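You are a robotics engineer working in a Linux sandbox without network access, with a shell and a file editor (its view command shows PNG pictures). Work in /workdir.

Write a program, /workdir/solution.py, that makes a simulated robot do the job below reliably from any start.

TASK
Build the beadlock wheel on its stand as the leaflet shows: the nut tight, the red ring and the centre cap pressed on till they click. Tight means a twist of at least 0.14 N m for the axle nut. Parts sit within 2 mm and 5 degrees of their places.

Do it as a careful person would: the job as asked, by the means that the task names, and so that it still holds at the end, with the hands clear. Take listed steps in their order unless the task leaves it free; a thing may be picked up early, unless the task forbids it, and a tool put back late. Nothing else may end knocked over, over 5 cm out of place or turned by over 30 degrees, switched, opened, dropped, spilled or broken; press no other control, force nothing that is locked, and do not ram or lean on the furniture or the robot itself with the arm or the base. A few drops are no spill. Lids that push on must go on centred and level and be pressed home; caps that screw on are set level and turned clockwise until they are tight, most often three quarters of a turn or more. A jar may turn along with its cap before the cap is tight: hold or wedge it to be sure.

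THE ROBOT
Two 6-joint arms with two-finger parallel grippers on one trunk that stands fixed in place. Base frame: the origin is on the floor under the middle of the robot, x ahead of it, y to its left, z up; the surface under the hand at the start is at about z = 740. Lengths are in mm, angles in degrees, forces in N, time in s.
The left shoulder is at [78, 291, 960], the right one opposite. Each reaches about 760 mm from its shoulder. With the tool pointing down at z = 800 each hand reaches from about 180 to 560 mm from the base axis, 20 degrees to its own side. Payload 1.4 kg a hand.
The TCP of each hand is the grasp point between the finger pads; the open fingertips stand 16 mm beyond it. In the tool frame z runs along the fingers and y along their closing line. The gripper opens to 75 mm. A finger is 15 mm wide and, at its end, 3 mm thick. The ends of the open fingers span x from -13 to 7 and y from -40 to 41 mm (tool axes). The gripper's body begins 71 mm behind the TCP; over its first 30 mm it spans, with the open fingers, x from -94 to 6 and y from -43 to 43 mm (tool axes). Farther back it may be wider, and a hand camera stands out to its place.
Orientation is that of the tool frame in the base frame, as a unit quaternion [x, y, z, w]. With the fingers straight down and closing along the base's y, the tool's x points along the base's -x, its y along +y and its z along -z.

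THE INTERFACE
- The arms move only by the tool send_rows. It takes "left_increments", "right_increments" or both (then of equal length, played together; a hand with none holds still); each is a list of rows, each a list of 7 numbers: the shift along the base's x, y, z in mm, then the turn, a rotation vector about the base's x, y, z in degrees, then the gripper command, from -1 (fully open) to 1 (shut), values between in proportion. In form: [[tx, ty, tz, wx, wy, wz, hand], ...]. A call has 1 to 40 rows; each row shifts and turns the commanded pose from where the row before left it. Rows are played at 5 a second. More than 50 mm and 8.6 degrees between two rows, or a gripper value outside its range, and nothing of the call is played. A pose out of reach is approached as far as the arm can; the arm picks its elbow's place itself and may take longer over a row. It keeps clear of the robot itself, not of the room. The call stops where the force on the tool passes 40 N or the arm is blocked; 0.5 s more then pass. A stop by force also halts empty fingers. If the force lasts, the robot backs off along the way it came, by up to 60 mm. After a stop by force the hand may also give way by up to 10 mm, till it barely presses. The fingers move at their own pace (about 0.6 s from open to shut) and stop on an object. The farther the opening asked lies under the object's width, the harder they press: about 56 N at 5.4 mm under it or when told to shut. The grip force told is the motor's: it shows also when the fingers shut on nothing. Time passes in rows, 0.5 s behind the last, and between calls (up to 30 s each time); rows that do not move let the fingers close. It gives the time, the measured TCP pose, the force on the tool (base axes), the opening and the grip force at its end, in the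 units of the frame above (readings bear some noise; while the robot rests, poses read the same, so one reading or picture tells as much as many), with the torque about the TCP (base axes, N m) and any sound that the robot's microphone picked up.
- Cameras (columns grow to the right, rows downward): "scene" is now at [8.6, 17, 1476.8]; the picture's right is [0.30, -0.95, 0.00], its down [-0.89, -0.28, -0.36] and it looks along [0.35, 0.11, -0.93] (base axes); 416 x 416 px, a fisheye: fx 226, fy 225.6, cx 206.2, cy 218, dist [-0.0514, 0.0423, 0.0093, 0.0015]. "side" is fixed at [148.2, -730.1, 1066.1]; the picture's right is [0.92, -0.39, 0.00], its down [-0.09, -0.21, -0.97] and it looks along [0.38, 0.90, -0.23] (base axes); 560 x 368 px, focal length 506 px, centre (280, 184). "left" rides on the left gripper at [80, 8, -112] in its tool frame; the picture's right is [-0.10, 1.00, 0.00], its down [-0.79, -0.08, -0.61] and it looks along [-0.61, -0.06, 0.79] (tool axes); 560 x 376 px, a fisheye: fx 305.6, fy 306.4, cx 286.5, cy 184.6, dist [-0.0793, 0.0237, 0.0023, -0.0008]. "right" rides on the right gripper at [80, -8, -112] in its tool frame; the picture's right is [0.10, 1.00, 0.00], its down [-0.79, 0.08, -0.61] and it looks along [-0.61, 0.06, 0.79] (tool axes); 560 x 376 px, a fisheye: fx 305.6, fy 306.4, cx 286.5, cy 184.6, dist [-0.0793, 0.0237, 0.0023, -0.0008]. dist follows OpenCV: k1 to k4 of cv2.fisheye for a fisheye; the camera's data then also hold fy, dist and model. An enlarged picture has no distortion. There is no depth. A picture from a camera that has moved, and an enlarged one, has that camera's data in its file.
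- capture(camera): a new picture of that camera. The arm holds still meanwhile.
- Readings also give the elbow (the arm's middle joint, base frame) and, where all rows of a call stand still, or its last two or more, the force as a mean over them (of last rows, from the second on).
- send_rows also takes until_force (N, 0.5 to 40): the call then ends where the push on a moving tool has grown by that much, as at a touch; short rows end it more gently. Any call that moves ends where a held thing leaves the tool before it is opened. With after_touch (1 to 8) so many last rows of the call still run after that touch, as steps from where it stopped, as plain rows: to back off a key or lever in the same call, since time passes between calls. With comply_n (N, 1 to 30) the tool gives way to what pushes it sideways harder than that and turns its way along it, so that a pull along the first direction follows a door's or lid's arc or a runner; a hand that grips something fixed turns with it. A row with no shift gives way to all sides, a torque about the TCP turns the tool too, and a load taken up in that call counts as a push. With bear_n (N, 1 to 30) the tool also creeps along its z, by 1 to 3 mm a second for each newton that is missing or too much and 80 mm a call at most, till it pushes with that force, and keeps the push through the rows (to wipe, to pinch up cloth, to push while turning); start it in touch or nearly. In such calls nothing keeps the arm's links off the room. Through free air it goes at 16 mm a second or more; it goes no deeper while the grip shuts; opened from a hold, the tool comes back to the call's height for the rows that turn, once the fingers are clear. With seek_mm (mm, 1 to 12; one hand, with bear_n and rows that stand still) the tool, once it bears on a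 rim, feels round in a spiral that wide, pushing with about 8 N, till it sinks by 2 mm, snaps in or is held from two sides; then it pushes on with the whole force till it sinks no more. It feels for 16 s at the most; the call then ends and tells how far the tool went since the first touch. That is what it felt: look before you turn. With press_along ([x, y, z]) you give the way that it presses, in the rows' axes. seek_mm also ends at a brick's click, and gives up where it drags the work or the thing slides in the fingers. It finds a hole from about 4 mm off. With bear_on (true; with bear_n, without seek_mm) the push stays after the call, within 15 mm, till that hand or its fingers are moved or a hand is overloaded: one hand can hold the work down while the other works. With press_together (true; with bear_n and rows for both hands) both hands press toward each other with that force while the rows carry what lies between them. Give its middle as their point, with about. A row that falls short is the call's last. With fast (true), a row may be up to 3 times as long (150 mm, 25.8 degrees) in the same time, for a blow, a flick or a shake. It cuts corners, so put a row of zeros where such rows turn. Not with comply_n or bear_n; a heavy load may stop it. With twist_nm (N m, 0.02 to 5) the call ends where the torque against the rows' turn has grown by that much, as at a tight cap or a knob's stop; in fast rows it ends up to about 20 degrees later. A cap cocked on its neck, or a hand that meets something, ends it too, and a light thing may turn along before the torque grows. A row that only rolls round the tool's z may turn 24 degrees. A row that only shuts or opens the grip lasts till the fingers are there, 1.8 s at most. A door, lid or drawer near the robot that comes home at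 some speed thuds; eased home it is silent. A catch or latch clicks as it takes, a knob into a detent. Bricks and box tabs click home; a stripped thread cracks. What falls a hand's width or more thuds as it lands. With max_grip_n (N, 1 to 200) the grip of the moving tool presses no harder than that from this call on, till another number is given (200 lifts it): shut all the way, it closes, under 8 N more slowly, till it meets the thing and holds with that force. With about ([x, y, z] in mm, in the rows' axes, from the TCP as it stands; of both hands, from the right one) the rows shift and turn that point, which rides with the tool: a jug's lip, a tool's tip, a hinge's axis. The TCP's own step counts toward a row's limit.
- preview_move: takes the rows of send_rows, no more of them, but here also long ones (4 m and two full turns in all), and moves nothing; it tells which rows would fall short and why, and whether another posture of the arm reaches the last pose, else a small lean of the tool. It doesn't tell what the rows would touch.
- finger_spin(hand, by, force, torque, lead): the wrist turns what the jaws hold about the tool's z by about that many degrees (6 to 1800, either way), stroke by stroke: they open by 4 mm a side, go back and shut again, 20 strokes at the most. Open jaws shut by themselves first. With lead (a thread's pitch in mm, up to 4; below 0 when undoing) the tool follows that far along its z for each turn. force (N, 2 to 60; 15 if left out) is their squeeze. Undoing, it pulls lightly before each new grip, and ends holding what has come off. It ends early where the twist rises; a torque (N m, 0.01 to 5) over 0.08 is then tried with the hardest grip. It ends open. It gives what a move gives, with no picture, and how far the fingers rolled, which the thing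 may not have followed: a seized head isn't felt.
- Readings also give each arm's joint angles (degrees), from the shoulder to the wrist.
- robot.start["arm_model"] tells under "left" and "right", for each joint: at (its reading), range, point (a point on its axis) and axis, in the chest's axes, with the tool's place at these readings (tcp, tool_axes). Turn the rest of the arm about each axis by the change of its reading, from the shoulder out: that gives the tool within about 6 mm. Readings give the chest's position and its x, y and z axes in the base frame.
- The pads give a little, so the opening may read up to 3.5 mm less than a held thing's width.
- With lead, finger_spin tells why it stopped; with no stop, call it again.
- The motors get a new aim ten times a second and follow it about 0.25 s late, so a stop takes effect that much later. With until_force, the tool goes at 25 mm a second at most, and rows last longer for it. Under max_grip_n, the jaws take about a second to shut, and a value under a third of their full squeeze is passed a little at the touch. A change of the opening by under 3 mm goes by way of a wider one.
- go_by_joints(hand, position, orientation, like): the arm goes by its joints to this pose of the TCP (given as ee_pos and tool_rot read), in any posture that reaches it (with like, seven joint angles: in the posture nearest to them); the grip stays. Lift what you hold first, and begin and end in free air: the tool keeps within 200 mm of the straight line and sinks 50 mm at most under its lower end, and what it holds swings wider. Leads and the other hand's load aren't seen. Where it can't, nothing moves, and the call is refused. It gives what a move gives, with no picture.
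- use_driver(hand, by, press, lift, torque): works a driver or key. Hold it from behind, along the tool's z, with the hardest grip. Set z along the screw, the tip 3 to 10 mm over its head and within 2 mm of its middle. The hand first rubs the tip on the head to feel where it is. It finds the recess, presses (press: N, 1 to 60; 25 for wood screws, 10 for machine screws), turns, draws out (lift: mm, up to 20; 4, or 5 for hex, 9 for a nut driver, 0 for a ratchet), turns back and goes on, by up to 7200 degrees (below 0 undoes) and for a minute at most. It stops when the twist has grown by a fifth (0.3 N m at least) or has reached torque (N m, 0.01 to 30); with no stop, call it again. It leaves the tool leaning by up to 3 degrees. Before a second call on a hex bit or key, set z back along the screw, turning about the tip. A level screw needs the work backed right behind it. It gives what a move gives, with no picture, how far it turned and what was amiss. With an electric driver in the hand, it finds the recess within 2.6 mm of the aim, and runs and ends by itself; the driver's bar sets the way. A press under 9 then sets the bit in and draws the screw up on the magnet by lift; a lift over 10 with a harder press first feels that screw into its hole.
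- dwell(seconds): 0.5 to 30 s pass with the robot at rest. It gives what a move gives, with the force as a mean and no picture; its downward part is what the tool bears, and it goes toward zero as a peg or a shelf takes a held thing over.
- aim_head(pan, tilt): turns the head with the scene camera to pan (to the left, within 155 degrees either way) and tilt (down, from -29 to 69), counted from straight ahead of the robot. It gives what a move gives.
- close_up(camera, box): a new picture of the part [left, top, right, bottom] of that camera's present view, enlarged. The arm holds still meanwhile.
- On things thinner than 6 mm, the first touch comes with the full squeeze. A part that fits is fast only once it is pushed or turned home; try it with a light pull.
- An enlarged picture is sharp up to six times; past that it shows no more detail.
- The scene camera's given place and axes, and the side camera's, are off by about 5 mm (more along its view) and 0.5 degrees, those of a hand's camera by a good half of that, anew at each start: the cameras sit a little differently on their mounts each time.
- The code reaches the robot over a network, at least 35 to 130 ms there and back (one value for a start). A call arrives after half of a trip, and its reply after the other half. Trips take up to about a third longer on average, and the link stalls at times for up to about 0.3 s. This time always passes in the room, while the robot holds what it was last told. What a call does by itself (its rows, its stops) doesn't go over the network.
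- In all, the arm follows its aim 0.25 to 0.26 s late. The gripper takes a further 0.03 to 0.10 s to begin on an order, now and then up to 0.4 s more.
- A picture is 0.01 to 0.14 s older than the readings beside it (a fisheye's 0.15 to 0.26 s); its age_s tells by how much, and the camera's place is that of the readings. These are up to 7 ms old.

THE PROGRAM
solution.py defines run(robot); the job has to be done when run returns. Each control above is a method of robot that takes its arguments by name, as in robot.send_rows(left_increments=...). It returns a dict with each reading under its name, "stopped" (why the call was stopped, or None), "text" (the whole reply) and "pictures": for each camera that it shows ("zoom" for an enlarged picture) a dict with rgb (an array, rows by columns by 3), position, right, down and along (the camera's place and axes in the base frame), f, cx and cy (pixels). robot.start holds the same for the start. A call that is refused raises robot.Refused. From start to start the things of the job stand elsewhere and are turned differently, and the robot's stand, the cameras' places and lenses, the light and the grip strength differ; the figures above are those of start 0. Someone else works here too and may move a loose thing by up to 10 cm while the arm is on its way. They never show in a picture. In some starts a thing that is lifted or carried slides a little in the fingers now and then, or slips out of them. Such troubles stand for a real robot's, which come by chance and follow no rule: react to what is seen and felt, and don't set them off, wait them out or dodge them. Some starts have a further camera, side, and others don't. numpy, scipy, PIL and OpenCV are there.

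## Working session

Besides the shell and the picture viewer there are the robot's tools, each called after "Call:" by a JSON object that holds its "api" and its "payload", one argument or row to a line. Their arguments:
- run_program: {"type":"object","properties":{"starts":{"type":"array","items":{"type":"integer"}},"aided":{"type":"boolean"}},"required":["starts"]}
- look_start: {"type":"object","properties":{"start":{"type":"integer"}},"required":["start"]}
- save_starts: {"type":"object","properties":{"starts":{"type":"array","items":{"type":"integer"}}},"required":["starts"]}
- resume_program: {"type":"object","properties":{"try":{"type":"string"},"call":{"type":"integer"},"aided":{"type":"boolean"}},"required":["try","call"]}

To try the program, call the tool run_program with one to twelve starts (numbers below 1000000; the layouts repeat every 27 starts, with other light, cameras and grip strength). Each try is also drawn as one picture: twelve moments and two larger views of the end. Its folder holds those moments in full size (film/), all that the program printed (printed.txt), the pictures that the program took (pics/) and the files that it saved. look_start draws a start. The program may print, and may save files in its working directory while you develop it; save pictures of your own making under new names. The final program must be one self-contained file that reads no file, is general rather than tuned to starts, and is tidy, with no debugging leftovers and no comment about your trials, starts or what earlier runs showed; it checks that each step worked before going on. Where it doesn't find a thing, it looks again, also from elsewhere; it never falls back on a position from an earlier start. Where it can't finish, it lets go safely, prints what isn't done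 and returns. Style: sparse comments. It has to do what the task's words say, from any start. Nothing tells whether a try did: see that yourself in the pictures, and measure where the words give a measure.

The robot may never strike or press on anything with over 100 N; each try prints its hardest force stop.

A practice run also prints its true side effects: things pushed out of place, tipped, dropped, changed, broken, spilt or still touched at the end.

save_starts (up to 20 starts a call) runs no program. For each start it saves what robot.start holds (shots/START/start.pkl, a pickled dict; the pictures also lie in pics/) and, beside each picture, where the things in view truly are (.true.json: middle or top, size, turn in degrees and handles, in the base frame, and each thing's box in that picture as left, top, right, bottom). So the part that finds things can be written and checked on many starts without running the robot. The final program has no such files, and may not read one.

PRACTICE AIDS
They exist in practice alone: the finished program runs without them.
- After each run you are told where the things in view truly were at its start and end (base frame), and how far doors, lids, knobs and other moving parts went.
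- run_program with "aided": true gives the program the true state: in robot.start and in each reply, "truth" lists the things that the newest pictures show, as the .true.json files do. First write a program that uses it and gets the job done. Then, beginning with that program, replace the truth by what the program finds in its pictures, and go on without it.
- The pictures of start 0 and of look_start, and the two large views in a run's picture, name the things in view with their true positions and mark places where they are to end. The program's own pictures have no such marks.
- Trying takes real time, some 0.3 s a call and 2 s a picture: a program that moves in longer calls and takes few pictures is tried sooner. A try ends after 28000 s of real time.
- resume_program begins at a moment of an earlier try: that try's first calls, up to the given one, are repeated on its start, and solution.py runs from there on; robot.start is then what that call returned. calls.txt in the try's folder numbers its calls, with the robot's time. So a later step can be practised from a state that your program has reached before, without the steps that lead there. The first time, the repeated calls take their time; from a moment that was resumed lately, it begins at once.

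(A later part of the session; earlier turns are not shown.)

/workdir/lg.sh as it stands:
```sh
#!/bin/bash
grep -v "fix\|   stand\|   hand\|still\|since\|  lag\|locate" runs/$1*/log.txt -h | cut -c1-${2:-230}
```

Call:
{"api": "run_program", "payload": {
  "starts": [152,143,5005,5004,5007,5019,179,170,194,180,184,187]
}}

```text
start 152: the program ran to its end; ended at 874 s after 518 calls; force stops 0; side effects: none; picture: runs/044_start152/film.png
truly, at the start (base frame, mm): hexagon hub middle [478.0, 648.0, 758.0], turned 65.0 degrees; back rim half middle [206.0, 579.0, 748.0], turned -2.0 degrees; brass weight ring middle [212.0, 435.0, 753.0], turned -135.0 degrees; crawler tyre middle [404.0, 555.0, 762.0], turned -100.0 degrees; front rim half middle [397.0, 280.0, 753.0], turned 40.0 degrees; axle nut middle [250.0, 279.0, 748.0], turned -142.0 degrees; beadlock ring middle [303.0, 153.0, 743.0], turned 15.0 degrees; centre cap middle [282.0, 225.0, 745.0], turned 132.0 degrees; printed bumper middle [320.0, 65.0, 749.0], turned -6.0 degrees; brown mailer left inner wall middle [302.0, -49.0, 741.0], turned to -0.0 degrees (shut 90.0, open 0.0); brown mailer left wall top middle [302.0, -80.0, 741.0], turned to -0.0 degrees (shut 90.0, open 0.0); brown mailer left outer wall middle [302.0, -113.0, 741.0], turned to -0.0 degrees (shut 90.0, open 0.0); brown mailer left front ear middle [223.0, -123.0, 741.0], turned to -0.0 degrees (shut 90.0, open 0.0); brown mailer left back ear middle [381.0, -123.0, 741.0], turned to 0.0 degrees (shut 90.0, open 0.0); wheel stand middle [365.0, 415.0, 776.0], turned -90.0 degrees; brown mailer left lid wing middle [462.0, -132.0, 741.0], turned to 0.0 degrees (shut 90.0, open 0.0)
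truly, at the end (base frame, mm): hexagon hub middle [365.0, 415.0, 784.0], turned -167.0 degrees; back rim half middle [365.0, 415.0, 765.0], turned -171.0 degrees; brass weight ring middle [366.0, 415.0, 782.0], turned 173.0 degrees; crawler tyre middle [365.0, 415.0, 781.0], turned 80.0 degrees; front rim half middle [365.0, 415.0, 796.0], turned -50.0 degrees; axle nut middle [365.0, 415.0, 810.0], turned -109.0 degrees; beadlock ring middle [365.0, 415.0, 808.0], turned 67.0 degrees; centre cap middle [365.0, 415.0, 819.0], turned -159.0 degrees; brown mailer right front ear middle [223.0, -337.0, 741.0], turned to -0.0 degrees (shut 90.0, open 0.0); brown mailer right outer wall middle [302.0, -348.0, 741.0], turned to -0.0 degrees (shut 90.0, open 0.0); brown mailer front wall middle [222.0, -230.0, 741.0], turned to 0.0 degrees (shut 90.0, open 0.0); brown mailer right wall top middle [302.0, -380.0, 741.0], turned to -0.0 degrees (shut 90.0, open 0.0); brown mailer middle [302.0, -230.0, 741.0], turned -90.0 degrees; brown mailer right inner wall middle [302.0, -411.0, 741.0], turned to -0.0 degrees (shut 90.0, open 0.0); brown mailer right back ear middle [381.0, -338.0, 741.0], turned to 0.0 degrees (shut 90.0, open 0.0); wheel stand middle [365.0, 415.0, 776.0], turned -90.0 degrees
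truly, parts that move: brown mailer left inner wall turns from 90 (shut) to 0 (open) degrees: -0 at the start, -0 to -0 on the way, -0 at the end; brown mailer left wall top turns from 90 (shut) to 0 (open) degrees: -0 at the start, -0 to -0 on the way, -0 at the end; brown mailer left outer wall turns from 90 (shut) to 0 (open) degrees: -0 at the start, -0 to -0 on the way, -0 at the end; brown mailer left front ear turns from 90 (shut) to 0 (open) degrees: -0 at the start, -0 to -0 on the way, -0 at the end; brown mailer left back ear turns from 90 (shut) to 0 (open) degrees: 0 at the start, 0 to 0 on the way, 0 at the end; brown mailer left lid wing turns from 90 (shut) to 0 (open) degrees: 0 at the start, 0 to 0 on the way, 0 at the end; brown mailer right front ear turns from 90 (shut) to 0 (open) degrees: -0 at the start, -0 to -0 on the way, -0 at the end; brown mailer front wall turns from 90 (shut) to 0 (open) degrees: 0 at the start, 0 to 0 on the way, 0 at the end
The wheel is built.

start 143: the program ran to its end; ended at 997 s after 575 calls; force stops 0; side effects: none; picture: runs/044_start143/film.png
truly, at the start (base frame, mm): hexagon hub middle [314.0, -200.0, 758.0], turned 93.0 degrees; back rim half middle [566.0, 71.0, 748.0], turned 0.0 degrees; brass weight ring middle [431.0, -27.0, 753.0], turned 107.0 degrees; crawler tyre middle [717.0, -43.0, 762.0], turned -49.0 degrees; front rim half middle [450.0, -158.0, 753.0], turned 134.0 degrees; axle nut middle [677.0, -154.0, 748.0], turned 44.0 degrees; beadlock ring middle [460.0, -293.0, 743.0], turned 138.0 degrees; centre cap middle [340.0, -150.0, 745.0], turned 173.0 degrees; printed bumper middle [272.0, -322.0, 749.0], turned -51.0 degrees; door middle [404.0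, 617.0, 999.0], turned to 0.0 degrees (shut 0.0, open 100.0); brown mailer left inner wall middle [179.0, -389.0, 741.0], turned to -0.0 degrees (shut 90.0, open 0.0); door lever middle [609.0, 412.0, 1021.0], turned to -0.0 degrees (shut 0.0, open 40.0); brown mailer left wall top middle [157.0, -412.0, 741.0], turned to -0.0 degrees (shut 90.0, open 0.0); brown mailer left outer wall middle [134.0, -435.0, 741.0], turned to -0.0 degrees (shut 90.0, open 0.0); brown mailer left back ear middle [183.0, -498.0, 741.0], turned to 0.0 degrees (shut 90.0, open 0.0); wheel stand middle [552.0, -106.0, 776.0], turned -135.0 degrees
truly, at the end (base frame, mm): hexagon hub middle [551.0, -106.0, 784.0], turned 64.0 degrees; back rim half middle [551.0, -106.0, 765.0], turned 0.0 degrees; brass weight ring middle [551.0, -107.0, 782.0], turned 113.0 degrees; crawler tyre middle [551.0, -106.0, 781.0], turned -62.0 degrees; front rim half middle [551.0, -106.0, 796.0], turned -176.0 degrees; axle nut middle [551.0, -106.0, 810.0], turned -89.0 degrees; beadlock ring middle [551.0, -106.0, 808.0], turned 158.0 degrees; centre cap middle [551.0, -106.0, 819.0], turned 167.0 degrees; printed bumper middle [272.0, -322.0, 749.0], turned -51.0 degrees; brown mailer left inner wall middle [179.0, -389.0, 741.0], turned to -0.0 degrees (shut 90.0, open 0.0); brown mailer left wall top middle [157.0, -412.0, 741.0], turned to -0.0 degrees (shut 90.0, open 0.0); brown mailer left outer wall middle [134.0, -435.0, 741.0], turned to -0.0 degrees (shut 90.0, open 0.0); brown mailer left back ear middle [183.0, -498.0, 741.0], turned to 0.0 degrees (shut 90.0, open 0.0); brown mailer left lid wing middle [233.0, -561.0, 741.0], turned to 0.0 degrees (shut 90.0, open 0.0); brown mailer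 middle [51.0, -518.0, 741.0], turned -135.0 degrees; brown mailer front wall middle [-6.0, -461.0, 741.0], turned to 0.0 degrees (shut 90.0, open 0.0)
truly, parts that move: door turns from 0 (shut) to 100 (open) degrees: 0 at the start, 0 to 0 on the way, 0 at the end; brown mailer left inner wall turns from 90 (shut) to 0 (open) degrees: -0 at the start, -0 to -0 on the way, -0 at the end; door lever turns from 0 (shut) to 40 (open) degrees: -0 at the start, -0 to -0 on the way, -0 at the end; brown mailer left wall top turns from 90 (shut) to 0 (open) degrees: -0 at the start, -0 to -0 on the way, -0 at the end; brown mailer left outer wall turns from 90 (shut) to 0 (open) degrees: -0 at the start, -0 to -0 on the way, -0 at the end; brown mailer left back ear turns from 90 (shut) to 0 (open) degrees: 0 at the start, 0 to 0 on the way, 0 at the end; brown mailer left lid wing turns from 90 (shut) to 0 (open) degrees: 0 at the start, 0 to 0 on the way, 0 at the end; brown mailer front wall turns from 90 (shut) to 0 (open) degrees: 0 at the start, 0 to 0 on the way, 0 at the end
The wheel is built.

start 5005: the program ran to its end; ended at 813 s after 450 calls; force stops 0; side effects: none; picture: runs/044_start5005/film.png
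truly, at the start (base frame, mm): hexagon hub middle [325.0, 96.0, 758.0], turned -35.0 degrees; back rim half middle [330.0, 304.0, 748.0], turned -2.0 degrees; brass weight ring middle [406.0, 157.0, 753.0], turned -72.0 degrees; crawler tyre middle [465.0, 294.0, 762.0], turned 65.0 degrees; front rim half middle [424.0, -166.0, 753.0], turned -13.0 degrees; axle nut middle [606.0, 268.0, 748.0], turned -78.0 degrees; beadlock ring middle [504.0, -27.0, 743.0], turned -105.0 degrees; centre cap middle [619.0, 1.0, 745.0], turned 2.0 degrees; wheel stand middle [515.0, 115.0, 776.0], turned -90.0 degrees; printed bumper middle [470.0, -235.0, 749.0], turned -6.0 degrees; brown mailer left inner wall middle [452.0, -349.0, 741.0], turned to -0.0 degrees (shut 90.0, open 0.0); brown mailer left wall top middle [452.0, -380.0, 741.0], turned to -0.0 degrees (shut 90.0, open 0.0); brown mailer left front ear middle [373.0, -423.0, 741.0], turned to -0.0 degrees (shut 90.0, open 0.0); door lever middle [189.0, 522.0, 1021.0], turned to -0.0 degrees (shut 0.0, open 40.0); brown mailer left outer wall middle [452.0, -412.0, 741.0], turned to -0.0 degrees (shut 90.0, open 0.0); brown mailer left back ear middle [531.0, -423.0, 741.0], turned to 0.0 degrees (shut 90.0, open 0.0)
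truly, at the end (base frame, mm): hexagon hub middle [515.0, 115.0, 784.0], turned -139.0 degrees; back rim half middle [515.0, 115.0, 765.0], turned -143.0 degrees; brass weight ring middle [515.0, 115.0, 782.0], turned 104.0 degrees; crawler tyre middle [515.0, 115.0, 781.0], turned -152.0 degrees; front rim half middle [515.0, 115.0, 796.0], turned -140.0 degrees; axle nut middle [515.0, 115.0, 810.0], turned -162.0 degrees; beadlock ring middle [515.0, 115.0, 808.0], turned -90.0 degrees; centre cap middle [515.0, 115.0, 819.0], turned 49.0 degrees; door lever middle [189.0, 522.0, 1021.0], turned to -0.0 degrees (shut 0.0, open 40.0); brown mailer left front ear middle [373.0, -423.0, 741.0], turned to -0.0 degrees (shut 90.0, open 0.0); brown mailer left inner wall middle [452.0, -349.0, 741.0], turned to -0.0 degrees (shut 90.0, open 0.0); brown mailer left wall top middle [452.0, -380.0, 741.0], turned to -0.0 degrees (shut 90.0, open 0.0); door middle [-100.0, 522.0, 999.0], turned to 0.0 degrees (shut 0.0, open 100.0); brown mailer front wall middle [372.0, -530.0, 741.0], turned to 0.0 degrees (shut 90.0, open 0.0); brown mailer left outer wall middle [452.0, -412.0, 741.0], turned to -0.0 degrees (shut 90.0, open 0.0); printed bumper middle [470.0, -235.0, 749.0], turned -6.0 degrees
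truly, parts that move: brown mailer left inner wall turns from 90 (shut) to 0 (open) degrees: -0 at the start, -0 to -0 on the way, -0 at the end; brown mailer left wall top turns from 90 (shut) to 0 (open) degrees: -0 at the start, -0 to -0 on the way, -0 at the end; brown mailer left front ear turns from 90 (shut) to 0 (open) degrees: -0 at the start, -0 to -0 on the way, -0 at the end; door lever turns from 0 (shut) to 40 (open) degrees: -0 at the start, -0 to -0 on the way, -0 at the end; brown mailer left outer wall turns from 90 (shut) to 0 (open) degrees: -0 at the start, -0 to -0 on the way, -0 at the end; brown mailer left back ear turns from 90 (shut) to 0 (open) degrees: 0 at the start, 0 to 0 on the way, 0 at the end; door turns from 0 (shut) to 100 (open) degrees: 0 at the start, 0 to 0 on the way, 0 at the end; brown mailer front wall turns from 90 (shut) to 0 (open) degrees: 0 at the start, 0 to 0 on the way, 0 at the end
The wheel is built.

start 5004: the program ran to its end; ended at 864 s after 491 calls; force stops 0; side effects: none; picture: runs/044_start5004/film.png
truly, at the start (base frame, mm): hexagon hub middle [606.0, 6.0, 758.0], turned 71.0 degrees; back rim half middle [499.0, -127.0, 748.0], turned -134.0 degrees; brass weight ring middle [452.0, 197.0, 753.0], turned -115.0 degrees; crawler tyre middle [659.0, 103.0, 762.0], turned -124.0 degrees; front rim half middle [417.0, -174.0, 753.0], turned -95.0 degrees; axle nut middle [561.0, -53.0, 748.0], turned 150.0 degrees; beadlock ring middle [350.0, -50.0, 743.0], turned -52.0 degrees; centre cap middle [423.0, 142.0, 745.0], turned -32.0 degrees; printed bumper middle [202.0, -180.0, 749.0], turned -51.0 degrees; wheel stand middle [481.0, 35.0, 776.0], turned -135.0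 degrees; brown mailer left inner wall middle [108.0, -248.0, 741.0], turned to -0.0 degrees (shut 90.0, open 0.0); wheel leaflet middle [603.0, -257.0, 873.0], turned -138.0 degrees; brown mailer left lid wing middle [163.0, -420.0, 741.0], turned to 0.0 degrees (shut 90.0, open 0.0)
truly, at the end (base frame, mm): hexagon hub middle [481.0, 35.0, 784.0], turned -39.0 degrees; back rim half middle [481.0, 35.0, 765.0], turned 76.0 degrees; brass weight ring middle [481.0, 35.0, 782.0], turned 94.0 degrees; crawler tyre middle [481.0, 35.0, 781.0], turned 52.0 degrees; front rim half middle [481.0, 35.0, 796.0], turned 140.0 degrees; axle nut middle [481.0, 35.0, 810.0], turned 89.0 degrees; beadlock ring middle [481.0, 35.0, 808.0], turned -33.0 degrees; centre cap middle [481.0, 35.0, 819.0], turned -43.0 degrees; brown mailer left lid wing middle [163.0, -420.0, 741.0], turned to 0.0 degrees (shut 90.0, open 0.0); printed bumper middle [202.0, -180.0, 749.0], turned -51.0 degrees; brown mailer left inner wall middle [108.0, -248.0, 741.0], turned to -0.0 degrees (shut 90.0, open 0.0); brown mailer lid middle [93.0, -489.0, 741.0], turned to -0.0 degrees (shut 90.0, open 0.0); brown mailer back wall middle [37.0, -433.0, 741.0], turned to -0.0 degrees (shut 90.0, open 0.0); brown mailer tuck flap middle [146.0, -542.0, 741.0], turned to -0.0 degrees (shut 90.0, open 0.0); brown mailer middle [-20.0, -376.0, 741.0], turned -135.0 degrees; door lever middle [538.0, 554.0, 1021.0], turned to -0.0 degrees (shut 0.0, open 40.0)
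truly, parts that move: brown mailer left inner wall turns from 90 (shut) to 0 (open) degrees: -0 at the start, -0 to -0 on the way, -0 at the end; brown mailer left lid wing turns from 90 (shut) to 0 (open) degrees: 0 at the start, 0 to 0 on the way, 0 at the end; door lever turns from 0 (shut) to 40 (open) degrees: -0 at the start, -0 to -0 on the way, -0 at the end; brown mailer lid turns from 90 (shut) to 0 (open) degrees: -0 at the start, -0 to -0 on the way, -0 at the end; brown mailer tuck flap turns from 90 (shut) to 0 (open) degrees: -0 at the start, -0 to -0 on the way, -0 at the end; brown mailer front wall turns from 90 (shut) to 0 (open) degrees: 0 at the start, 0 to 0 on the way, 0 at the end; door turns from 0 (shut) to 100 (open) degrees: 0 at the start, 0 to 0 on the way, 0 at the end; brown mailer back wall turns from 90 (shut) to 0 (open) degrees: -0 at the start, -0 to -0 on the way, -0 at the end
The wheel is built.

start 5007: the program ran to its end; ended at 847 s after 483 calls; force stops 0; side effects: none; picture: runs/044_start5007/film.png
truly, at the start (base frame, mm): hexagon hub middle [503.0, 151.0, 758.0], turned 29.0 degrees; back rim half middle [600.0, 161.0, 748.0], turned -175.0 degrees; brass weight ring middle [441.0, 109.0, 753.0], turned 72.0 degrees; crawler tyre middle [683.0, 67.0, 762.0], turned 155.0 degrees; front rim half middle [361.0, 18.0, 753.0], turned -27.0 degrees; axle nut middle [337.0, -192.0, 748.0], turned -151.0 degrees; beadlock ring middle [328.0, -95.0, 743.0], turned -91.0 degrees; centre cap middle [519.0, -125.0, 745.0], turned -18.0 degrees; printed bumper middle [237.0, -216.0, 749.0], turned -51.0 degrees; wheel stand middle [516.0, 0.0, 776.0], turned -135.0 degrees; brown mailer left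 inner wall middle [144.0, -283.0, 741.0], turned to -0.0 degrees (shut 90.0, open 0.0); brown mailer left wall top middle [122.0, -306.0, 741.0], turned to -0.0 degrees (shut 90.0, open 0.0); wheel leaflet middle [672.0, -223.0, 873.0], turned -139.0 degrees; brown mailer left outer wall middle [99.0, -328.0, 741.0], turned to -0.0 degrees (shut 90.0, open 0.0); door lever middle [573.0, 519.0, 1021.0], turned to -0.0 degrees (shut 0.0, open 40.0); brown mailer left back ear middle [147.0, -392.0, 741.0], turned to 0.0 degrees (shut 90.0, open 0.0)
truly, at the end (base frame, mm): hexagon hub middle [516.0, 0.0, 784.0], turned -107.0 degrees; back rim half middle [516.0, 0.0, 765.0], turned 9.0 degrees; brass weight ring middle [516.0, 0.0, 782.0], turned -74.0 degrees; crawler tyre middle [516.0, 0.0, 781.0], turned -30.0 degrees; front rim half middle [516.0, 0.0, 796.0], turned -168.0 degrees; axle nut middle [516.0, 0.0, 810.0], turned 169.0 degrees; beadlock ring middle [516.0, 0.0, 808.0], turned -68.0 degrees; centre cap middle [516.0, 0.0, 819.0], turned -5.0 degrees; brown mailer left inner wall middle [144.0, -283.0, 741.0], turned to -0.0 degrees (shut 90.0, open 0.0); printed bumper middle [237.0, -216.0, 749.0], turned -51.0 degrees; brown mailer left lid wing middle [198.0, -455.0, 741.0], turned to 0.0 degrees (shut 90.0, open 0.0); brown mailer back wall middle [73.0, -469.0, 741.0], turned to -0.0 degrees (shut 90.0, open 0.0); brown mailer middle [16.0, -412.0, 741.0], turned -135.0 degrees; brown mailer lid middle [128.0, -524.0, 741.0], turned to -0.0 degrees (shut 90.0, open 0.0); brown mailer front wall middle [-41.0, -355.0, 741.0], turned to 0.0 degrees (shut 90.0, open 0.0); brown mailer tuck flap middle [181.0, -577.0, 741.0], turned to -0.0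 degrees (shut 90.0, open 0.0)
truly, parts that move: brown mailer left inner wall turns from 90 (shut) to 0 (open) degrees: -0 at the start, -0 to -0 on the way, -0 at the end; brown mailer left wall top turns from 90 (shut) to 0 (open) degrees: -0 at the start, -0 to -0 on the way, -0 at the end; brown mailer left outer wall turns from 90 (shut) to 0 (open) degrees: -0 at the start, -0 to -0 on the way, -0 at the end; door lever turns from 0 (shut) to 40 (open) degrees: -0 at the start, -0 to -0 on the way, -0 at the end; brown mailer left back ear turns from 90 (shut) to 0 (open) degrees: 0 at the start, 0 to 0 on the way, 0 at the end; brown mailer left lid wing turns from 90 (shut) to 0 (open) degrees: 0 at the start, 0 to 0 on the way, 0 at the end; brown mailer back wall turns from 90 (shut) to 0 (open) degrees: -0 at the start, -0 to -0 on the way, -0 at the end; brown mailer lid turns from 90 (shut) to 0 (open) degrees: -0 at the start, -0 to -0 on the way, -0 at the end
The wheel is built.

start 5019: the program ran to its end; ended at 766 s after 443 calls; force stops 0; side effects: none; picture: runs/044_start5019/film.png
truly, at the start (base frame, mm): hexagon hub middle [585.0, 170.0, 758.0], turned 106.0 degrees; back rim half middle [343.0, 198.0, 748.0], turned 14.0 degrees; brass weight ring middle [309.0, 91.0, 753.0], turned 44.0 degrees; crawler tyre middle [540.0, 350.0, 762.0], turned -162.0 degrees; front rim half middle [547.0, 32.0, 753.0], turned 174.0 degrees; axle nut middle [602.0, 240.0, 748.0], turned -42.0 degrees; beadlock ring middle [554.0, -75.0, 743.0], turned 108.0 degrees; centre cap middle [413.0, 15.0, 745.0], turned 166.0 degrees; printed bumper middle [420.0, -185.0, 749.0], turned -6.0 degrees; wheel stand middle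 [465.0, 165.0, 776.0], turned -90.0 degrees; brown mailer left inner wall middle [402.0, -299.0, 741.0], turned to -0.0 degrees (shut 90.0, open 0.0); brown mailer left wall top middle [402.0, -330.0, 741.0], turned to -0.0 degrees (shut 90.0, open 0.0); brown mailer left front ear middle [323.0, -373.0, 741.0], turned to -0.0 degrees (shut 90.0, open 0.0); brown mailer left outer wall middle [402.0, -363.0, 741.0], turned to -0.0 degrees (shut 90.0, open 0.0); brown mailer left back ear middle [481.0, -373.0, 741.0], turned to 0.0 degrees (shut 90.0, open 0.0); door lever middle [139.0, 572.0, 1021.0], turned to -0.0 degrees (shut 0.0, open 40.0)
truly, at the end (base frame, mm): hexagon hub middle [465.0, 165.0, 784.0], turned -111.0 degrees; back rim half middle [465.0, 165.0, 765.0], turned 124.0 degrees; brass weight ring middle [465.0, 165.0, 782.0], turned -138.0 degrees; crawler tyre middle [465.0, 165.0, 781.0], turned -19.0 degrees; front rim half middle [465.0, 165.0, 796.0], turned -54.0 degrees; axle nut middle [465.0, 165.0, 810.0], turned -103.0 degrees; beadlock ring middle [465.0, 165.0, 808.0], turned 164.0 degrees; centre cap middle [465.0, 165.0, 819.0], turned -173.0 degrees; door lever middle [139.0, 572.0, 1021.0], turned to -0.0 degrees (shut 0.0, open 40.0); brown mailer left front ear middle [323.0, -373.0, 741.0], turned to -0.0 degrees (shut 90.0, open 0.0); brown mailer front wall middle [322.0, -480.0, 741.0], turned to 0.0 degrees (shut 90.0, open 0.0); brown mailer left wall top middle [402.0, -330.0, 741.0], turned to -0.0 degrees (shut 90.0, open 0.0); brown mailer left inner wall middle [402.0, -299.0, 741.0], turned to -0.0 degrees (shut 90.0, open 0.0); brown mailer left outer wall middle [402.0, -363.0, 741.0], turned to -0.0 degrees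 (shut 90.0, open 0.0); brown mailer middle [402.0, -480.0, 741.0], turned -90.0 degrees; printed bumper middle [420.0, -185.0, 749.0], turned -6.0 degrees
truly, parts that move: brown mailer left inner wall turns from 90 (shut) to 0 (open) degrees: -0 at the start, -0 to -0 on the way, -0 at the end; brown mailer left wall top turns from 90 (shut) to 0 (open) degrees: -0 at the start, -0 to -0 on the way, -0 at the end; brown mailer left front ear turns from 90 (shut) to 0 (open) degrees: -0 at the start, -0 to -0 on the way, -0 at the end; brown mailer left outer wall turns from 90 (shut) to 0 (open) degrees: -0 at the start, -0 to -0 on the way, -0 at the end; brown mailer left back ear turns from 90 (shut) to 0 (open) degrees: 0 at the start, 0 to 0 on the way, 0 at the end; door lever turns from 0 (shut) to 40 (open) degrees: -0 at the start, -0 to -0 on the way, -0 at the end; brown mailer front wall turns from 90 (shut) to 0 (open) degrees: 0 at the start, 0 to 0 on the way, 0 at the end; door turns from 0 (shut) to 100 (open) degrees: 0 at the start, 0 to 0 on the way, 0 at the end
The wheel is built.

start 179: the program ran to its end; ended at 990 s after 697 calls; force stops 0; side effects: none; picture: runs/044_start179/film.png
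truly, at the start (base frame, mm): hexagon hub middle [478.0, 648.0, 758.0], turned 65.0 degrees; back rim half middle [206.0, 579.0, 748.0], turned -2.0 degrees; brass weight ring middle [212.0, 435.0, 753.0], turned -135.0 degrees; crawler tyre middle [404.0, 555.0, 762.0], turned -100.0 degrees; front rim half middle [397.0, 280.0, 753.0], turned 40.0 degrees; axle nut middle [250.0, 279.0, 748.0], turned -142.0 degrees; beadlock ring middle [303.0, 153.0, 743.0], turned 15.0 degrees; centre cap middle [282.0, 225.0, 745.0], turned 132.0 degrees; brown mailer left inner wall middle [302.0, -49.0, 741.0], turned to -0.0 degrees (shut 90.0, open 0.0); printed bumper middle [320.0, 65.0, 749.0], turned -6.0 degrees; brown mailer left wall top middle [302.0, -80.0, 741.0], turned to -0.0 degrees (shut 90.0, open 0.0); brown mailer left outer wall middle [302.0, -113.0, 741.0], turned to -0.0 degrees (shut 90.0, open 0.0); brown mailer left front ear middle [223.0, -123.0, 741.0], turned to -0.0 degrees (shut 90.0, open 0.0); wheel stand middle [365.0, 415.0, 776.0], turned -90.0 degrees; brown mailer left back ear middle [381.0, -123.0, 741.0], turned to 0.0 degrees (shut 90.0, open 0.0); brown mailer left lid wing middle [462.0, -132.0, 741.0], turned to 0.0 degrees (shut 90.0, open 0.0)
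truly, at the end (base frame, mm): hexagon hub middle [365.0, 415.0, 784.0], turned -41.0 degrees; back rim half middle [365.0, 415.0, 765.0], turned -41.0 degrees; brass weight ring middle [364.0, 415.0, 782.0], turned -88.0 degrees; crawler tyre middle [365.0, 415.0, 782.0], turned -147.0 degrees; front rim half middle [365.0, 415.0, 797.0], turned 78.0 degrees; axle nut middle [355.0, 413.0, 813.0], turned -77.0 degrees; beadlock ring middle [303.0, 153.0, 743.0], turned 15.0 degrees; centre cap middle [282.0, 225.0, 745.0], turned 132.0 degrees; brown mailer right front ear middle [223.0, -337.0, 741.0], turned to -0.0 degrees (shut 90.0, open 0.0); brown mailer front wall middle [222.0, -230.0, 741.0], turned to 0.0 degrees (shut 90.0, open 0.0); brown mailer right outer wall middle [302.0, -348.0, 741.0], turned to -0.0 degrees (shut 90.0, open 0.0); brown mailer right wall top middle [302.0, -380.0, 741.0], turned to -0.0 degrees (shut 90.0, open 0.0); brown mailer right inner wall middle [302.0, -411.0, 741.0], turned to -0.0 degrees (shut 90.0, open 0.0); brown mailer middle [302.0, -230.0, 741.0], turned -90.0 degrees; brown mailer right back ear middle [381.0, -338.0, 741.0], turned to 0.0 degrees (shut 90.0, open 0.0); wheel stand middle [365.0, 415.0, 776.0], turned -90.0 degrees
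truly, parts that move: brown mailer left inner wall turns from 90 (shut) to 0 (open) degrees: -0 at the start, -0 to -0 on the way, -0 at the end; brown mailer left wall top turns from 90 (shut) to 0 (open) degrees: -0 at the start, -0 to -0 on the way, -0 at the end; brown mailer left outer wall turns from 90 (shut) to 0 (open) degrees: -0 at the start, -0 to -0 on the way, -0 at the end; brown mailer left front ear turns from 90 (shut) to 0 (open) degrees: -0 at the start, -0 to -0 on the way, -0 at the end; brown mailer left back ear turns from 90 (shut) to 0 (open) degrees: 0 at the start, 0 to 0 on the way, 0 at the end; brown mailer left lid wing turns from 90 (shut) to 0 (open) degrees: 0 at the start, 0 to 0 on the way, 0 at the end; brown mailer right front ear turns from 90 (shut) to 0 (open) degrees: -0 at the start, -0 to -0 on the way, -0 at the end; brown mailer front wall turns from 90 (shut) to 0 (open) degrees: 0 at the start, 0 to 0 on the way, 0 at the end
Not done: nut, red ring, cap (the nut is nowhere to be seen).

start 170: the program ran to its end; ended at 843 s after 490 calls; force stops 0; side effects: none; picture: runs/044_start170/film.png
truly, at the start (base frame, mm): hexagon hub middle [314.0, -200.0, 758.0], turned 93.0 degrees; back rim half middle [566.0, 71.0, 748.0], turned 0.0 degrees; brass weight ring middle [431.0, -27.0, 753.0], turned 107.0 degrees; crawler tyre middle [717.0, -43.0, 762.0], turned -49.0 degrees; front rim half middle [450.0, -158.0, 753.0], turned 134.0 degrees; axle nut middle [677.0, -154.0, 748.0], turned 44.0 degrees; beadlock ring middle [460.0, -293.0, 743.0], turned 138.0 degrees; centre cap middle [340.0, -150.0, 745.0], turned 173.0 degrees; printed bumper middle [272.0, -322.0, 749.0],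 turned -51.0 degrees; door middle [404.0, 617.0, 999.0], turned to 0.0 degrees (shut 0.0, open 100.0); brown mailer left inner wall middle [179.0, -389.0, 741.0], turned to -0.0 degrees (shut 90.0, open 0.0); brown mailer left wall top middle [157.0, -412.0, 741.0], turned to -0.0 degrees (shut 90.0, open 0.0); brown mailer left back ear middle [183.0, -498.0, 741.0], turned to 0.0 degrees (shut 90.0, open 0.0); brown mailer left lid wing middle [233.0, -561.0, 741.0], turned to 0.0 degrees (shut 90.0, open 0.0); brown mailer left outer wall middle [134.0, -435.0, 741.0], turned to -0.0 degrees (shut 90.0, open 0.0); door lever middle [609.0, 412.0, 1021.0], turned to -0.0 degrees (shut 0.0, open 40.0)
truly, at the end (base frame, mm): hexagon hub middle [551.0, -106.0, 784.0], turned 95.0 degrees; back rim half middle [551.0, -106.0, 765.0], turned 30.0 degrees; brass weight ring middle [552.0, -107.0, 782.0], turned 156.0 degrees; crawler tyre middle [551.0, -106.0, 781.0], turned -17.0 degrees; front rim half middle [551.0, -106.0, 796.0], turned -146.0 degrees; axle nut middle [552.0, -106.0, 810.0], turned -97.0 degrees; beadlock ring middle [551.0, -106.0, 808.0], turned 160.0 degrees; centre cap middle [552.0, -106.0, 819.0], turned 151.0 degrees; printed bumper middle [272.0, -322.0, 749.0], turned -51.0 degrees; brown mailer left inner wall middle [179.0, -389.0, 741.0], turned to -0.0 degrees (shut 90.0, open 0.0); brown mailer left wall top middle [157.0, -412.0, 741.0], turned to -0.0 degrees (shut 90.0, open 0.0); brown mailer left outer wall middle [134.0, -435.0, 741.0], turned to -0.0 degrees (shut 90.0, open 0.0); brown mailer left back ear middle [183.0, -498.0, 741.0], turned to 0.0 degrees (shut 90.0, open 0.0); door middle [404.0, 617.0, 999.0], turned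 to 0.0 degrees (shut 0.0, open 100.0); brown mailer left lid wing middle [233.0, -561.0, 741.0], turned to 0.0 degrees (shut 90.0, open 0.0); brown mailer middle [51.0, -518.0, 741.0], turned -135.0 degrees
truly, parts that move: door turns from 0 (shut) to 100 (open) degrees: 0 at the start, 0 to 0 on the way, 0 at the end; brown mailer left inner wall turns from 90 (shut) to 0 (open) degrees: -0 at the start, -0 to -0 on the way, -0 at the end; brown mailer left wall top turns from 90 (shut) to 0 (open) degrees: -0 at the start, -0 to -0 on the way, -0 at the end; brown mailer left back ear turns from 90 (shut) to 0 (open) degrees: 0 at the start, 0 to 0 on the way, 0 at the end; brown mailer left lid wing turns from 90 (shut) to 0 (open) degrees: 0 at the start, 0 to 0 on the way, 0 at the end; brown mailer left outer wall turns from 90 (shut) to 0 (open) degrees: -0 at the start, -0 to -0 on the way, -0 at the end; door lever turns from 0 (shut) to 40 (open) degrees: -0 at the start, -0 to -0 on the way, -0 at the end; brown mailer back wall turns from 90 (shut) to 0 (open) degrees: -0 at the start, -0 to -0 on the way, -0 at the end
The wheel is built.

start 194: the program ran to its end; ended at 1433 s after 882 calls; force stops 0; side effects: none; picture: runs/044_start194/film.png
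truly, at the start (base frame, mm): hexagon hub middle [503.0, 232.0, 758.0], turned -3.0 degrees; back rim half middle [594.0, 261.0, 748.0], turned 93.0 degrees; brass weight ring middle [417.0, 64.0, 753.0], turned 85.0 degrees; crawler tyre middle [683.0, 131.0, 762.0], turned -61.0 degrees; front rim half middle [500.0, -88.0, 753.0], turned -143.0 degrees; axle nut middle [426.0, -51.0, 748.0], turned -120.0 degrees; beadlock ring middle [338.0, -73.0, 743.0], turned 176.0 degrees; centre cap middle [663.0, -3.0, 745.0], turned -168.0 degrees; printed bumper middle [272.0, -180.0, 749.0], turned -51.0 degrees; brown mailer left inner wall middle [179.0, -248.0, 741.0], turned to -0.0 degrees (shut 90.0, open 0.0); brown mailer left wall top middle [157.0, -270.0, 741.0], turned to -0.0 degrees (shut 90.0, open 0.0); wheel stand middle [552.0, 35.0, 776.0], turned -135.0 degrees; brown mailer left outer wall middle [134.0, -293.0, 741.0], turned to -0.0 degrees (shut 90.0, open 0.0); brown mailer left back ear middle [183.0, -356.0, 741.0], turned to 0.0 degrees (shut 90.0, open 0.0); brown mailer left lid wing middle [233.0, -420.0, 741.0], turned to 0.0 degrees (shut 90.0, open 0.0); wheel leaflet middle [699.0, -232.0, 873.0], turned -123.0 degrees
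truly, at the end (base frame, mm): hexagon hub middle [551.0, 35.0, 784.0], turned -137.0 degrees; back rim half middle [551.0, 35.0, 765.0], turned 38.0 degrees; brass weight ring middle [552.0, 35.0, 782.0], turned 34.0 degrees; crawler tyre middle [551.0, 35.0, 781.0], turned -145.0 degrees; front rim half middle [551.0, 35.0, 796.0], turned -139.0 degrees; axle nut middle [552.0, 35.0, 810.0], turned -167.0 degrees; beadlock ring middle [551.0, 35.0, 808.0], turned -158.0 degrees; centre cap middle [552.0, 35.0, 819.0], turned 142.0 degrees; brown mailer left back ear middle [183.0, -356.0, 741.0], turned to 0.0 degrees (shut 90.0, open 0.0); brown mailer left wall top middle [157.0, -270.0, 741.0], turned to -0.0 degrees (shut 90.0, open 0.0); brown mailer left outer wall middle [134.0, -293.0, 741.0], turned to -0.0 degrees (shut 90.0, open 0.0); brown mailer left inner wall middle [179.0, -248.0, 741.0], turned to -0.0 degrees (shut 90.0, open 0.0); brown mailer left lid wing middle [233.0, -420.0, 741.0], turned to 0.0 degrees (shut 90.0, open 0.0); brown mailer back wall middle [108.0, -433.0, 741.0], turned to -0.0 degrees (shut 90.0, open 0.0); printed bumper middle [272.0, -180.0, 749.0], turned -51.0 degrees; brown mailer lid middle [164.0, -489.0, 741.0], turned to -0.0 degrees (shut 90.0, open 0.0)
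truly, parts that move: brown mailer left inner wall turns from 90 (shut) to 0 (open) degrees: -0 at the start, -0 to -0 on the way, -0 at the end; brown mailer left wall top turns from 90 (shut) to 0 (open) degrees: -0 at the start, -0 to -0 on the way, -0 at the end; brown mailer left outer wall turns from 90 (shut) to 0 (open) degrees: -0 at the start, -0 to -0 on the way, -0 at the end; brown mailer left back ear turns from 90 (shut) to 0 (open) degrees: 0 at the start, 0 to 0 on the way, 0 at the end; brown mailer left lid wing turns from 90 (shut) to 0 (open) degrees: 0 at the start, 0 to 0 on the way, 0 at the end; brown mailer back wall turns from 90 (shut) to 0 (open) degrees: -0 at the start, -0 to -0 on the way, -0 at the end; brown mailer lid turns from 90 (shut) to 0 (open) degrees: -0 at the start, -0 to -0 on the way, -0 at the end
The wheel is built.

start 180: the program ran to its end; ended at 833 s after 491 calls; force stops 0; side effects: none; picture: runs/044_start180/film.png
truly, at the start (base frame, mm): hexagon hub middle [578.0, 157.0, 758.0], turned 36.0 degrees; back rim half middle [573.0, 276.0, 748.0], turned -100.0 degrees; brass weight ring middle [392.0, 0.0, 753.0], turned -130.0 degrees; crawler tyre middle [700.0, 114.0, 762.0], turned 158.0 degrees; front rim half middle [458.0, 190.0, 753.0], turned 52.0 degrees; axle nut middle [309.0, -13.0, 748.0], turned -77.0 degrees; beadlock ring middle [375.0, -164.0, 743.0], turned -118.0 degrees; centre cap middle [470.0, -78.0, 745.0], turned -126.0 degrees; printed bumper middle [272.0, -180.0, 749.0], turned -51.0 degrees; brown mailer left inner wall middle [179.0, -248.0, 741.0], turned to -0.0 degrees (shut 90.0, open 0.0); brown mailer left wall top middle [157.0, -270.0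, 741.0], turned to -0.0 degrees (shut 90.0, open 0.0); door middle [404.0, 758.0, 999.0], turned to 0.0 degrees (shut 0.0, open 100.0); brown mailer left outer wall middle [134.0, -293.0, 741.0], turned to -0.0 degrees (shut 90.0, open 0.0); wheel stand middle [552.0, 35.0, 776.0], turned -135.0 degrees; brown mailer left back ear middle [183.0, -356.0, 741.0], turned to 0.0 degrees (shut 90.0, open 0.0); door lever middle [609.0, 554.0, 1021.0], turned to -0.0 degrees (shut 0.0, open 40.0)
truly, at the end (base frame, mm): hexagon hub middle [551.0, 35.0, 784.0], turned 59.0 degrees; back rim half middle [551.0, 35.0, 765.0], turned -126.0 degrees; brass weight ring middle [551.0, 35.0, 782.0], turned -93.0 degrees; crawler tyre middle [551.0, 35.0, 781.0], turned 150.0 degrees; front rim half middle [551.0, 35.0, 796.0], turned 117.0 degrees; axle nut middle [552.0, 35.0, 810.0], turned -111.0 degrees; beadlock ring middle [551.0, 35.0, 808.0], turned -90.0 degrees; centre cap middle [552.0, 35.0, 819.0], turned -111.0 degrees; brown mailer left back ear middle [183.0, -356.0, 741.0], turned to 0.0 degrees (shut 90.0, open 0.0); brown mailer left wall top middle [157.0, -270.0, 741.0], turned to -0.0 degrees (shut 90.0, open 0.0); brown mailer left outer wall middle [134.0, -293.0, 741.0], turned to -0.0 degrees (shut 90.0, open 0.0); brown mailer left inner wall middle [179.0, -248.0, 741.0], turned to -0.0 degrees (shut 90.0, open 0.0); brown mailer left lid wing middle [233.0, -420.0, 741.0], turned to 0.0 degrees (shut 90.0, open 0.0); brown mailer back wall middle [108.0, -433.0, 741.0], turned to -0.0 degrees (shut 90.0, open 0.0); printed bumper middle [272.0, -180.0, 749.0], turned -51.0 degrees; brown mailer lid middle [164.0, -489.0, 741.0], turned to -0.0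 degrees (shut 90.0, open 0.0)
truly, parts that move: brown mailer left inner wall turns from 90 (shut) to 0 (open) degrees: -0 at the start, -0 to -0 on the way, -0 at the end; brown mailer left wall top turns from 90 (shut) to 0 (open) degrees: -0 at the start, -0 to -0 on the way, -0 at the end; door turns from 0 (shut) to 100 (open) degrees: 0 at the start, 0 to 0 on the way, 0 at the end; brown mailer left outer wall turns from 90 (shut) to 0 (open) degrees: -0 at the start, -0 to -0 on the way, -0 at the end; brown mailer left back ear turns from 90 (shut) to 0 (open) degrees: 0 at the start, 0 to 0 on the way, 0 at the end; door lever turns from 0 (shut) to 40 (open) degrees: -0 at the start, -0 to -0 on the way, -0 at the end; brown mailer left lid wing turns from 90 (shut) to 0 (open) degrees: 0 at the start, 0 to 0 on the way, 0 at the end; brown mailer back wall turns from 90 (shut) to 0 (open) degrees: -0 at the start, -0 to -0 on the way, -0 at the end
The wheel is built.

start 184: the program ran to its end; ended at 835 s after 486 calls; force stops 0; side effects: none; picture: runs/044_start184/film.png
truly, at the start (base frame, mm): hexagon hub middle [597.0, -124.0, 758.0], turned 75.0 degrees; back rim half middle [541.0, 33.0, 748.0], turned 73.0 degrees; brass weight ring middle [527.0, -178.0, 753.0], turned 85.0 degrees; crawler tyre middle [659.0, -40.0, 762.0], turned 108.0 degrees; front rim half middle [305.0, -286.0, 753.0], turned -6.0 degrees; axle nut middle [347.0, -223.0, 748.0], turned -106.0 degrees; beadlock ring middle [347.0, 0.0, 743.0], turned 138.0 degrees; centre cap middle [221.0, -114.0, 745.0], turned 78.0 degrees; printed bumper middle [166.0, -286.0, 749.0], turned -51.0 degrees; wheel stand middle [445.0, -71.0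, 776.0], turned -135.0 degrees; wheel leaflet middle [633.0, -333.0, 873.0], turned -136.0 degrees; brown mailer left lid wing middle [127.0, -526.0, 741.0], turned to 0.0 degrees (shut 90.0, open 0.0)
truly, at the end (base frame, mm): hexagon hub middle [445.0, -71.0, 784.0], turned -58.0 degrees; back rim half middle [445.0, -71.0, 765.0], turned -123.0 degrees; brass weight ring middle [445.0, -71.0, 782.0], turned -56.0 degrees; crawler tyre middle [445.0, -71.0, 781.0], turned -7.0 degrees; front rim half middle [445.0, -71.0, 796.0], turned 180.0 degrees; axle nut middle [446.0, -71.0, 810.0], turned -155.0 degrees; beadlock ring middle [445.0, -71.0, 808.0], turned 167.0 degrees; centre cap middle [446.0, -71.0, 819.0], turned 139.0 degrees; printed bumper middle [166.0, -286.0, 749.0], turned -51.0 degrees; door lever middle [503.0, 448.0, 1021.0], turned to -0.0 degrees (shut 0.0, open 40.0); brown mailer left back ear middle [77.0, -462.0, 741.0], turned to 0.0 degrees (shut 90.0, open 0.0); brown mailer left lid wing middle [127.0, -526.0, 741.0], turned to 0.0 degrees (shut 90.0, open 0.0); door middle [298.0, 652.0, 999.0], turned to 0.0 degrees (shut 0.0, open 100.0); brown mailer back wall middle [2.0, -539.0, 741.0], turned to -0.0 degrees (shut 90.0, open 0.0); brown mailer lid middle [58.0, -595.0, 741.0], turned to -0.0 degrees (shut 90.0, open 0.0); brown mailer middle [-55.0, -482.0, 741.0], turned -135.0 degrees
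truly, parts that move: brown mailer left lid wing turns from 90 (shut) to 0 (open) degrees: 0 at the start, 0 to 0 on the way, 0 at the end; door lever turns from 0 (shut) to 40 (open) degrees: -0 at the start, -0 to -0 on the way, -0 at the end; door turns from 0 (shut) to 100 (open) degrees: 0 at the start, 0 to 0 on the way, 0 at the end; brown mailer back wall turns from 90 (shut) to 0 (open) degrees: -0 at the start, -0 to -0 on the way, -0 at the end; brown mailer lid turns from 90 (shut) to 0 (open) degrees: -0 at the start, -0 to -0 on the way, -0 at the end; brown mailer tuck flap turns from 90 (shut) to 0 (open) degrees: -0 at the start, -0 to -0 on the way, -0 at the end; brown mailer left back ear turns from 90 (shut) to 0 (open) degrees: 0 at the start, 0 to 0 on the way, 0 at the end
The wheel is built.

start 187: the program ran to its end; ended at 877 s after 516 calls; force stops 0; side effects: none; picture: runs/044_start187/film.png
truly, at the start (base frame, mm): hexagon hub middle [578.0, 132.0, 758.0], turned -65.0 degrees; back rim half middle [557.0, -120.0, 748.0], turned 170.0 degrees; brass weight ring middle [250.0, -196.0, 753.0], turned 32.0 degrees; crawler tyre middle [526.0, 49.0, 762.0], turned 55.0 degrees; front rim half middle [396.0, -267.0, 753.0], turned 60.0 degrees; axle nut middle [615.0, -29.0, 748.0], turned -31.0 degrees; beadlock ring middle [297.0, -20.0, 743.0], turned 51.0 degrees; centre cap middle [329.0, -100.0, 745.0], turned -46.0 degrees; printed bumper middle [166.0, -286.0, 749.0], turned -51.0 degrees; wheel stand middle [445.0, -71.0, 776.0], turned -135.0 degrees; wheel leaflet middle [620.0, -296.0, 873.0], turned -136.0 degrees; brown mailer left lid wing middle [127.0, -526.0, 741.0], turned to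 0.0 degrees (shut 90.0, open 0.0); door lever middle [503.0, 448.0, 1021.0], turned to -0.0 degrees (shut 0.0, open 40.0)
truly, at the end (base frame, mm): hexagon hub middle [446.0, -71.0, 784.0], turned -23.0 degrees; back rim half middle [446.0, -71.0, 765.0], turned -27.0 degrees; brass weight ring middle [445.0, -71.0, 782.0], turned 35.0 degrees; crawler tyre middle [446.0, -71.0, 781.0], turned 108.0 degrees; front rim half middle [446.0, -71.0, 796.0], turned 154.0 degrees; axle nut middle [445.0, -71.0, 810.0], turned -156.0 degrees; beadlock ring middle [446.0, -71.0, 808.0], turned 18.0 degrees; centre cap middle [445.0, -71.0, 819.0], turned -51.0 degrees; printed bumper middle [166.0, -286.0, 749.0], turned -51.0 degrees; door lever middle [503.0, 448.0, 1021.0], turned to -0.0 degrees (shut 0.0, open 40.0); brown mailer left back ear middle [77.0, -462.0, 741.0], turned to 0.0 degrees (shut 90.0, open 0.0); brown mailer left lid wing middle [127.0, -526.0, 741.0], turned to 0.0 degrees (shut 90.0, open 0.0); door middle [298.0, 652.0, 999.0], turned to 0.0 degrees (shut 0.0, open 100.0); brown mailer back wall middle [2.0, -539.0, 741.0], turned to -0.0 degrees (shut 90.0, open 0.0); brown mailer lid middle [58.0, -595.0, 741.0], turned to -0.0 degrees (shut 90.0, open 0.0); brown mailer middle [-55.0, -482.0, 741.0], turned -135.0 degrees
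truly, parts that move: brown mailer left lid wing turns from 90 (shut) to 0 (open) degrees: 0 at the start, 0 to 0 on the way, 0 at the end; door lever turns from 0 (shut) to 40 (open) degrees: -0 at the start, -0 to -0 on the way, -0 at the end; door turns from 0 (shut) to 100 (open) degrees: 0 at the start, 0 to 0 on the way, 0 at the end; brown mailer back wall turns from 90 (shut) to 0 (open) degrees: -0 at the start, -0 to -0 on the way, -0 at the end; brown mailer lid turns from 90 (shut) to 0 (open) degrees: -0 at the start, -0 to -0 on the way, -0 at the end; brown mailer tuck flap turns from 90 (shut) to 0 (open) degrees: -0 at the start, -0 to -0 on the way, -0 at the end; brown mailer front wall turns from 90 (shut) to 0 (open) degrees: 0 at the start, 0 to 0 on the way, 0 at the end; brown mailer left inner wall turns from 90 (shut) to 0 (open) degrees: -0 at the start, -0 to -0 on the way, -0 at the end
The wheel is built.
```

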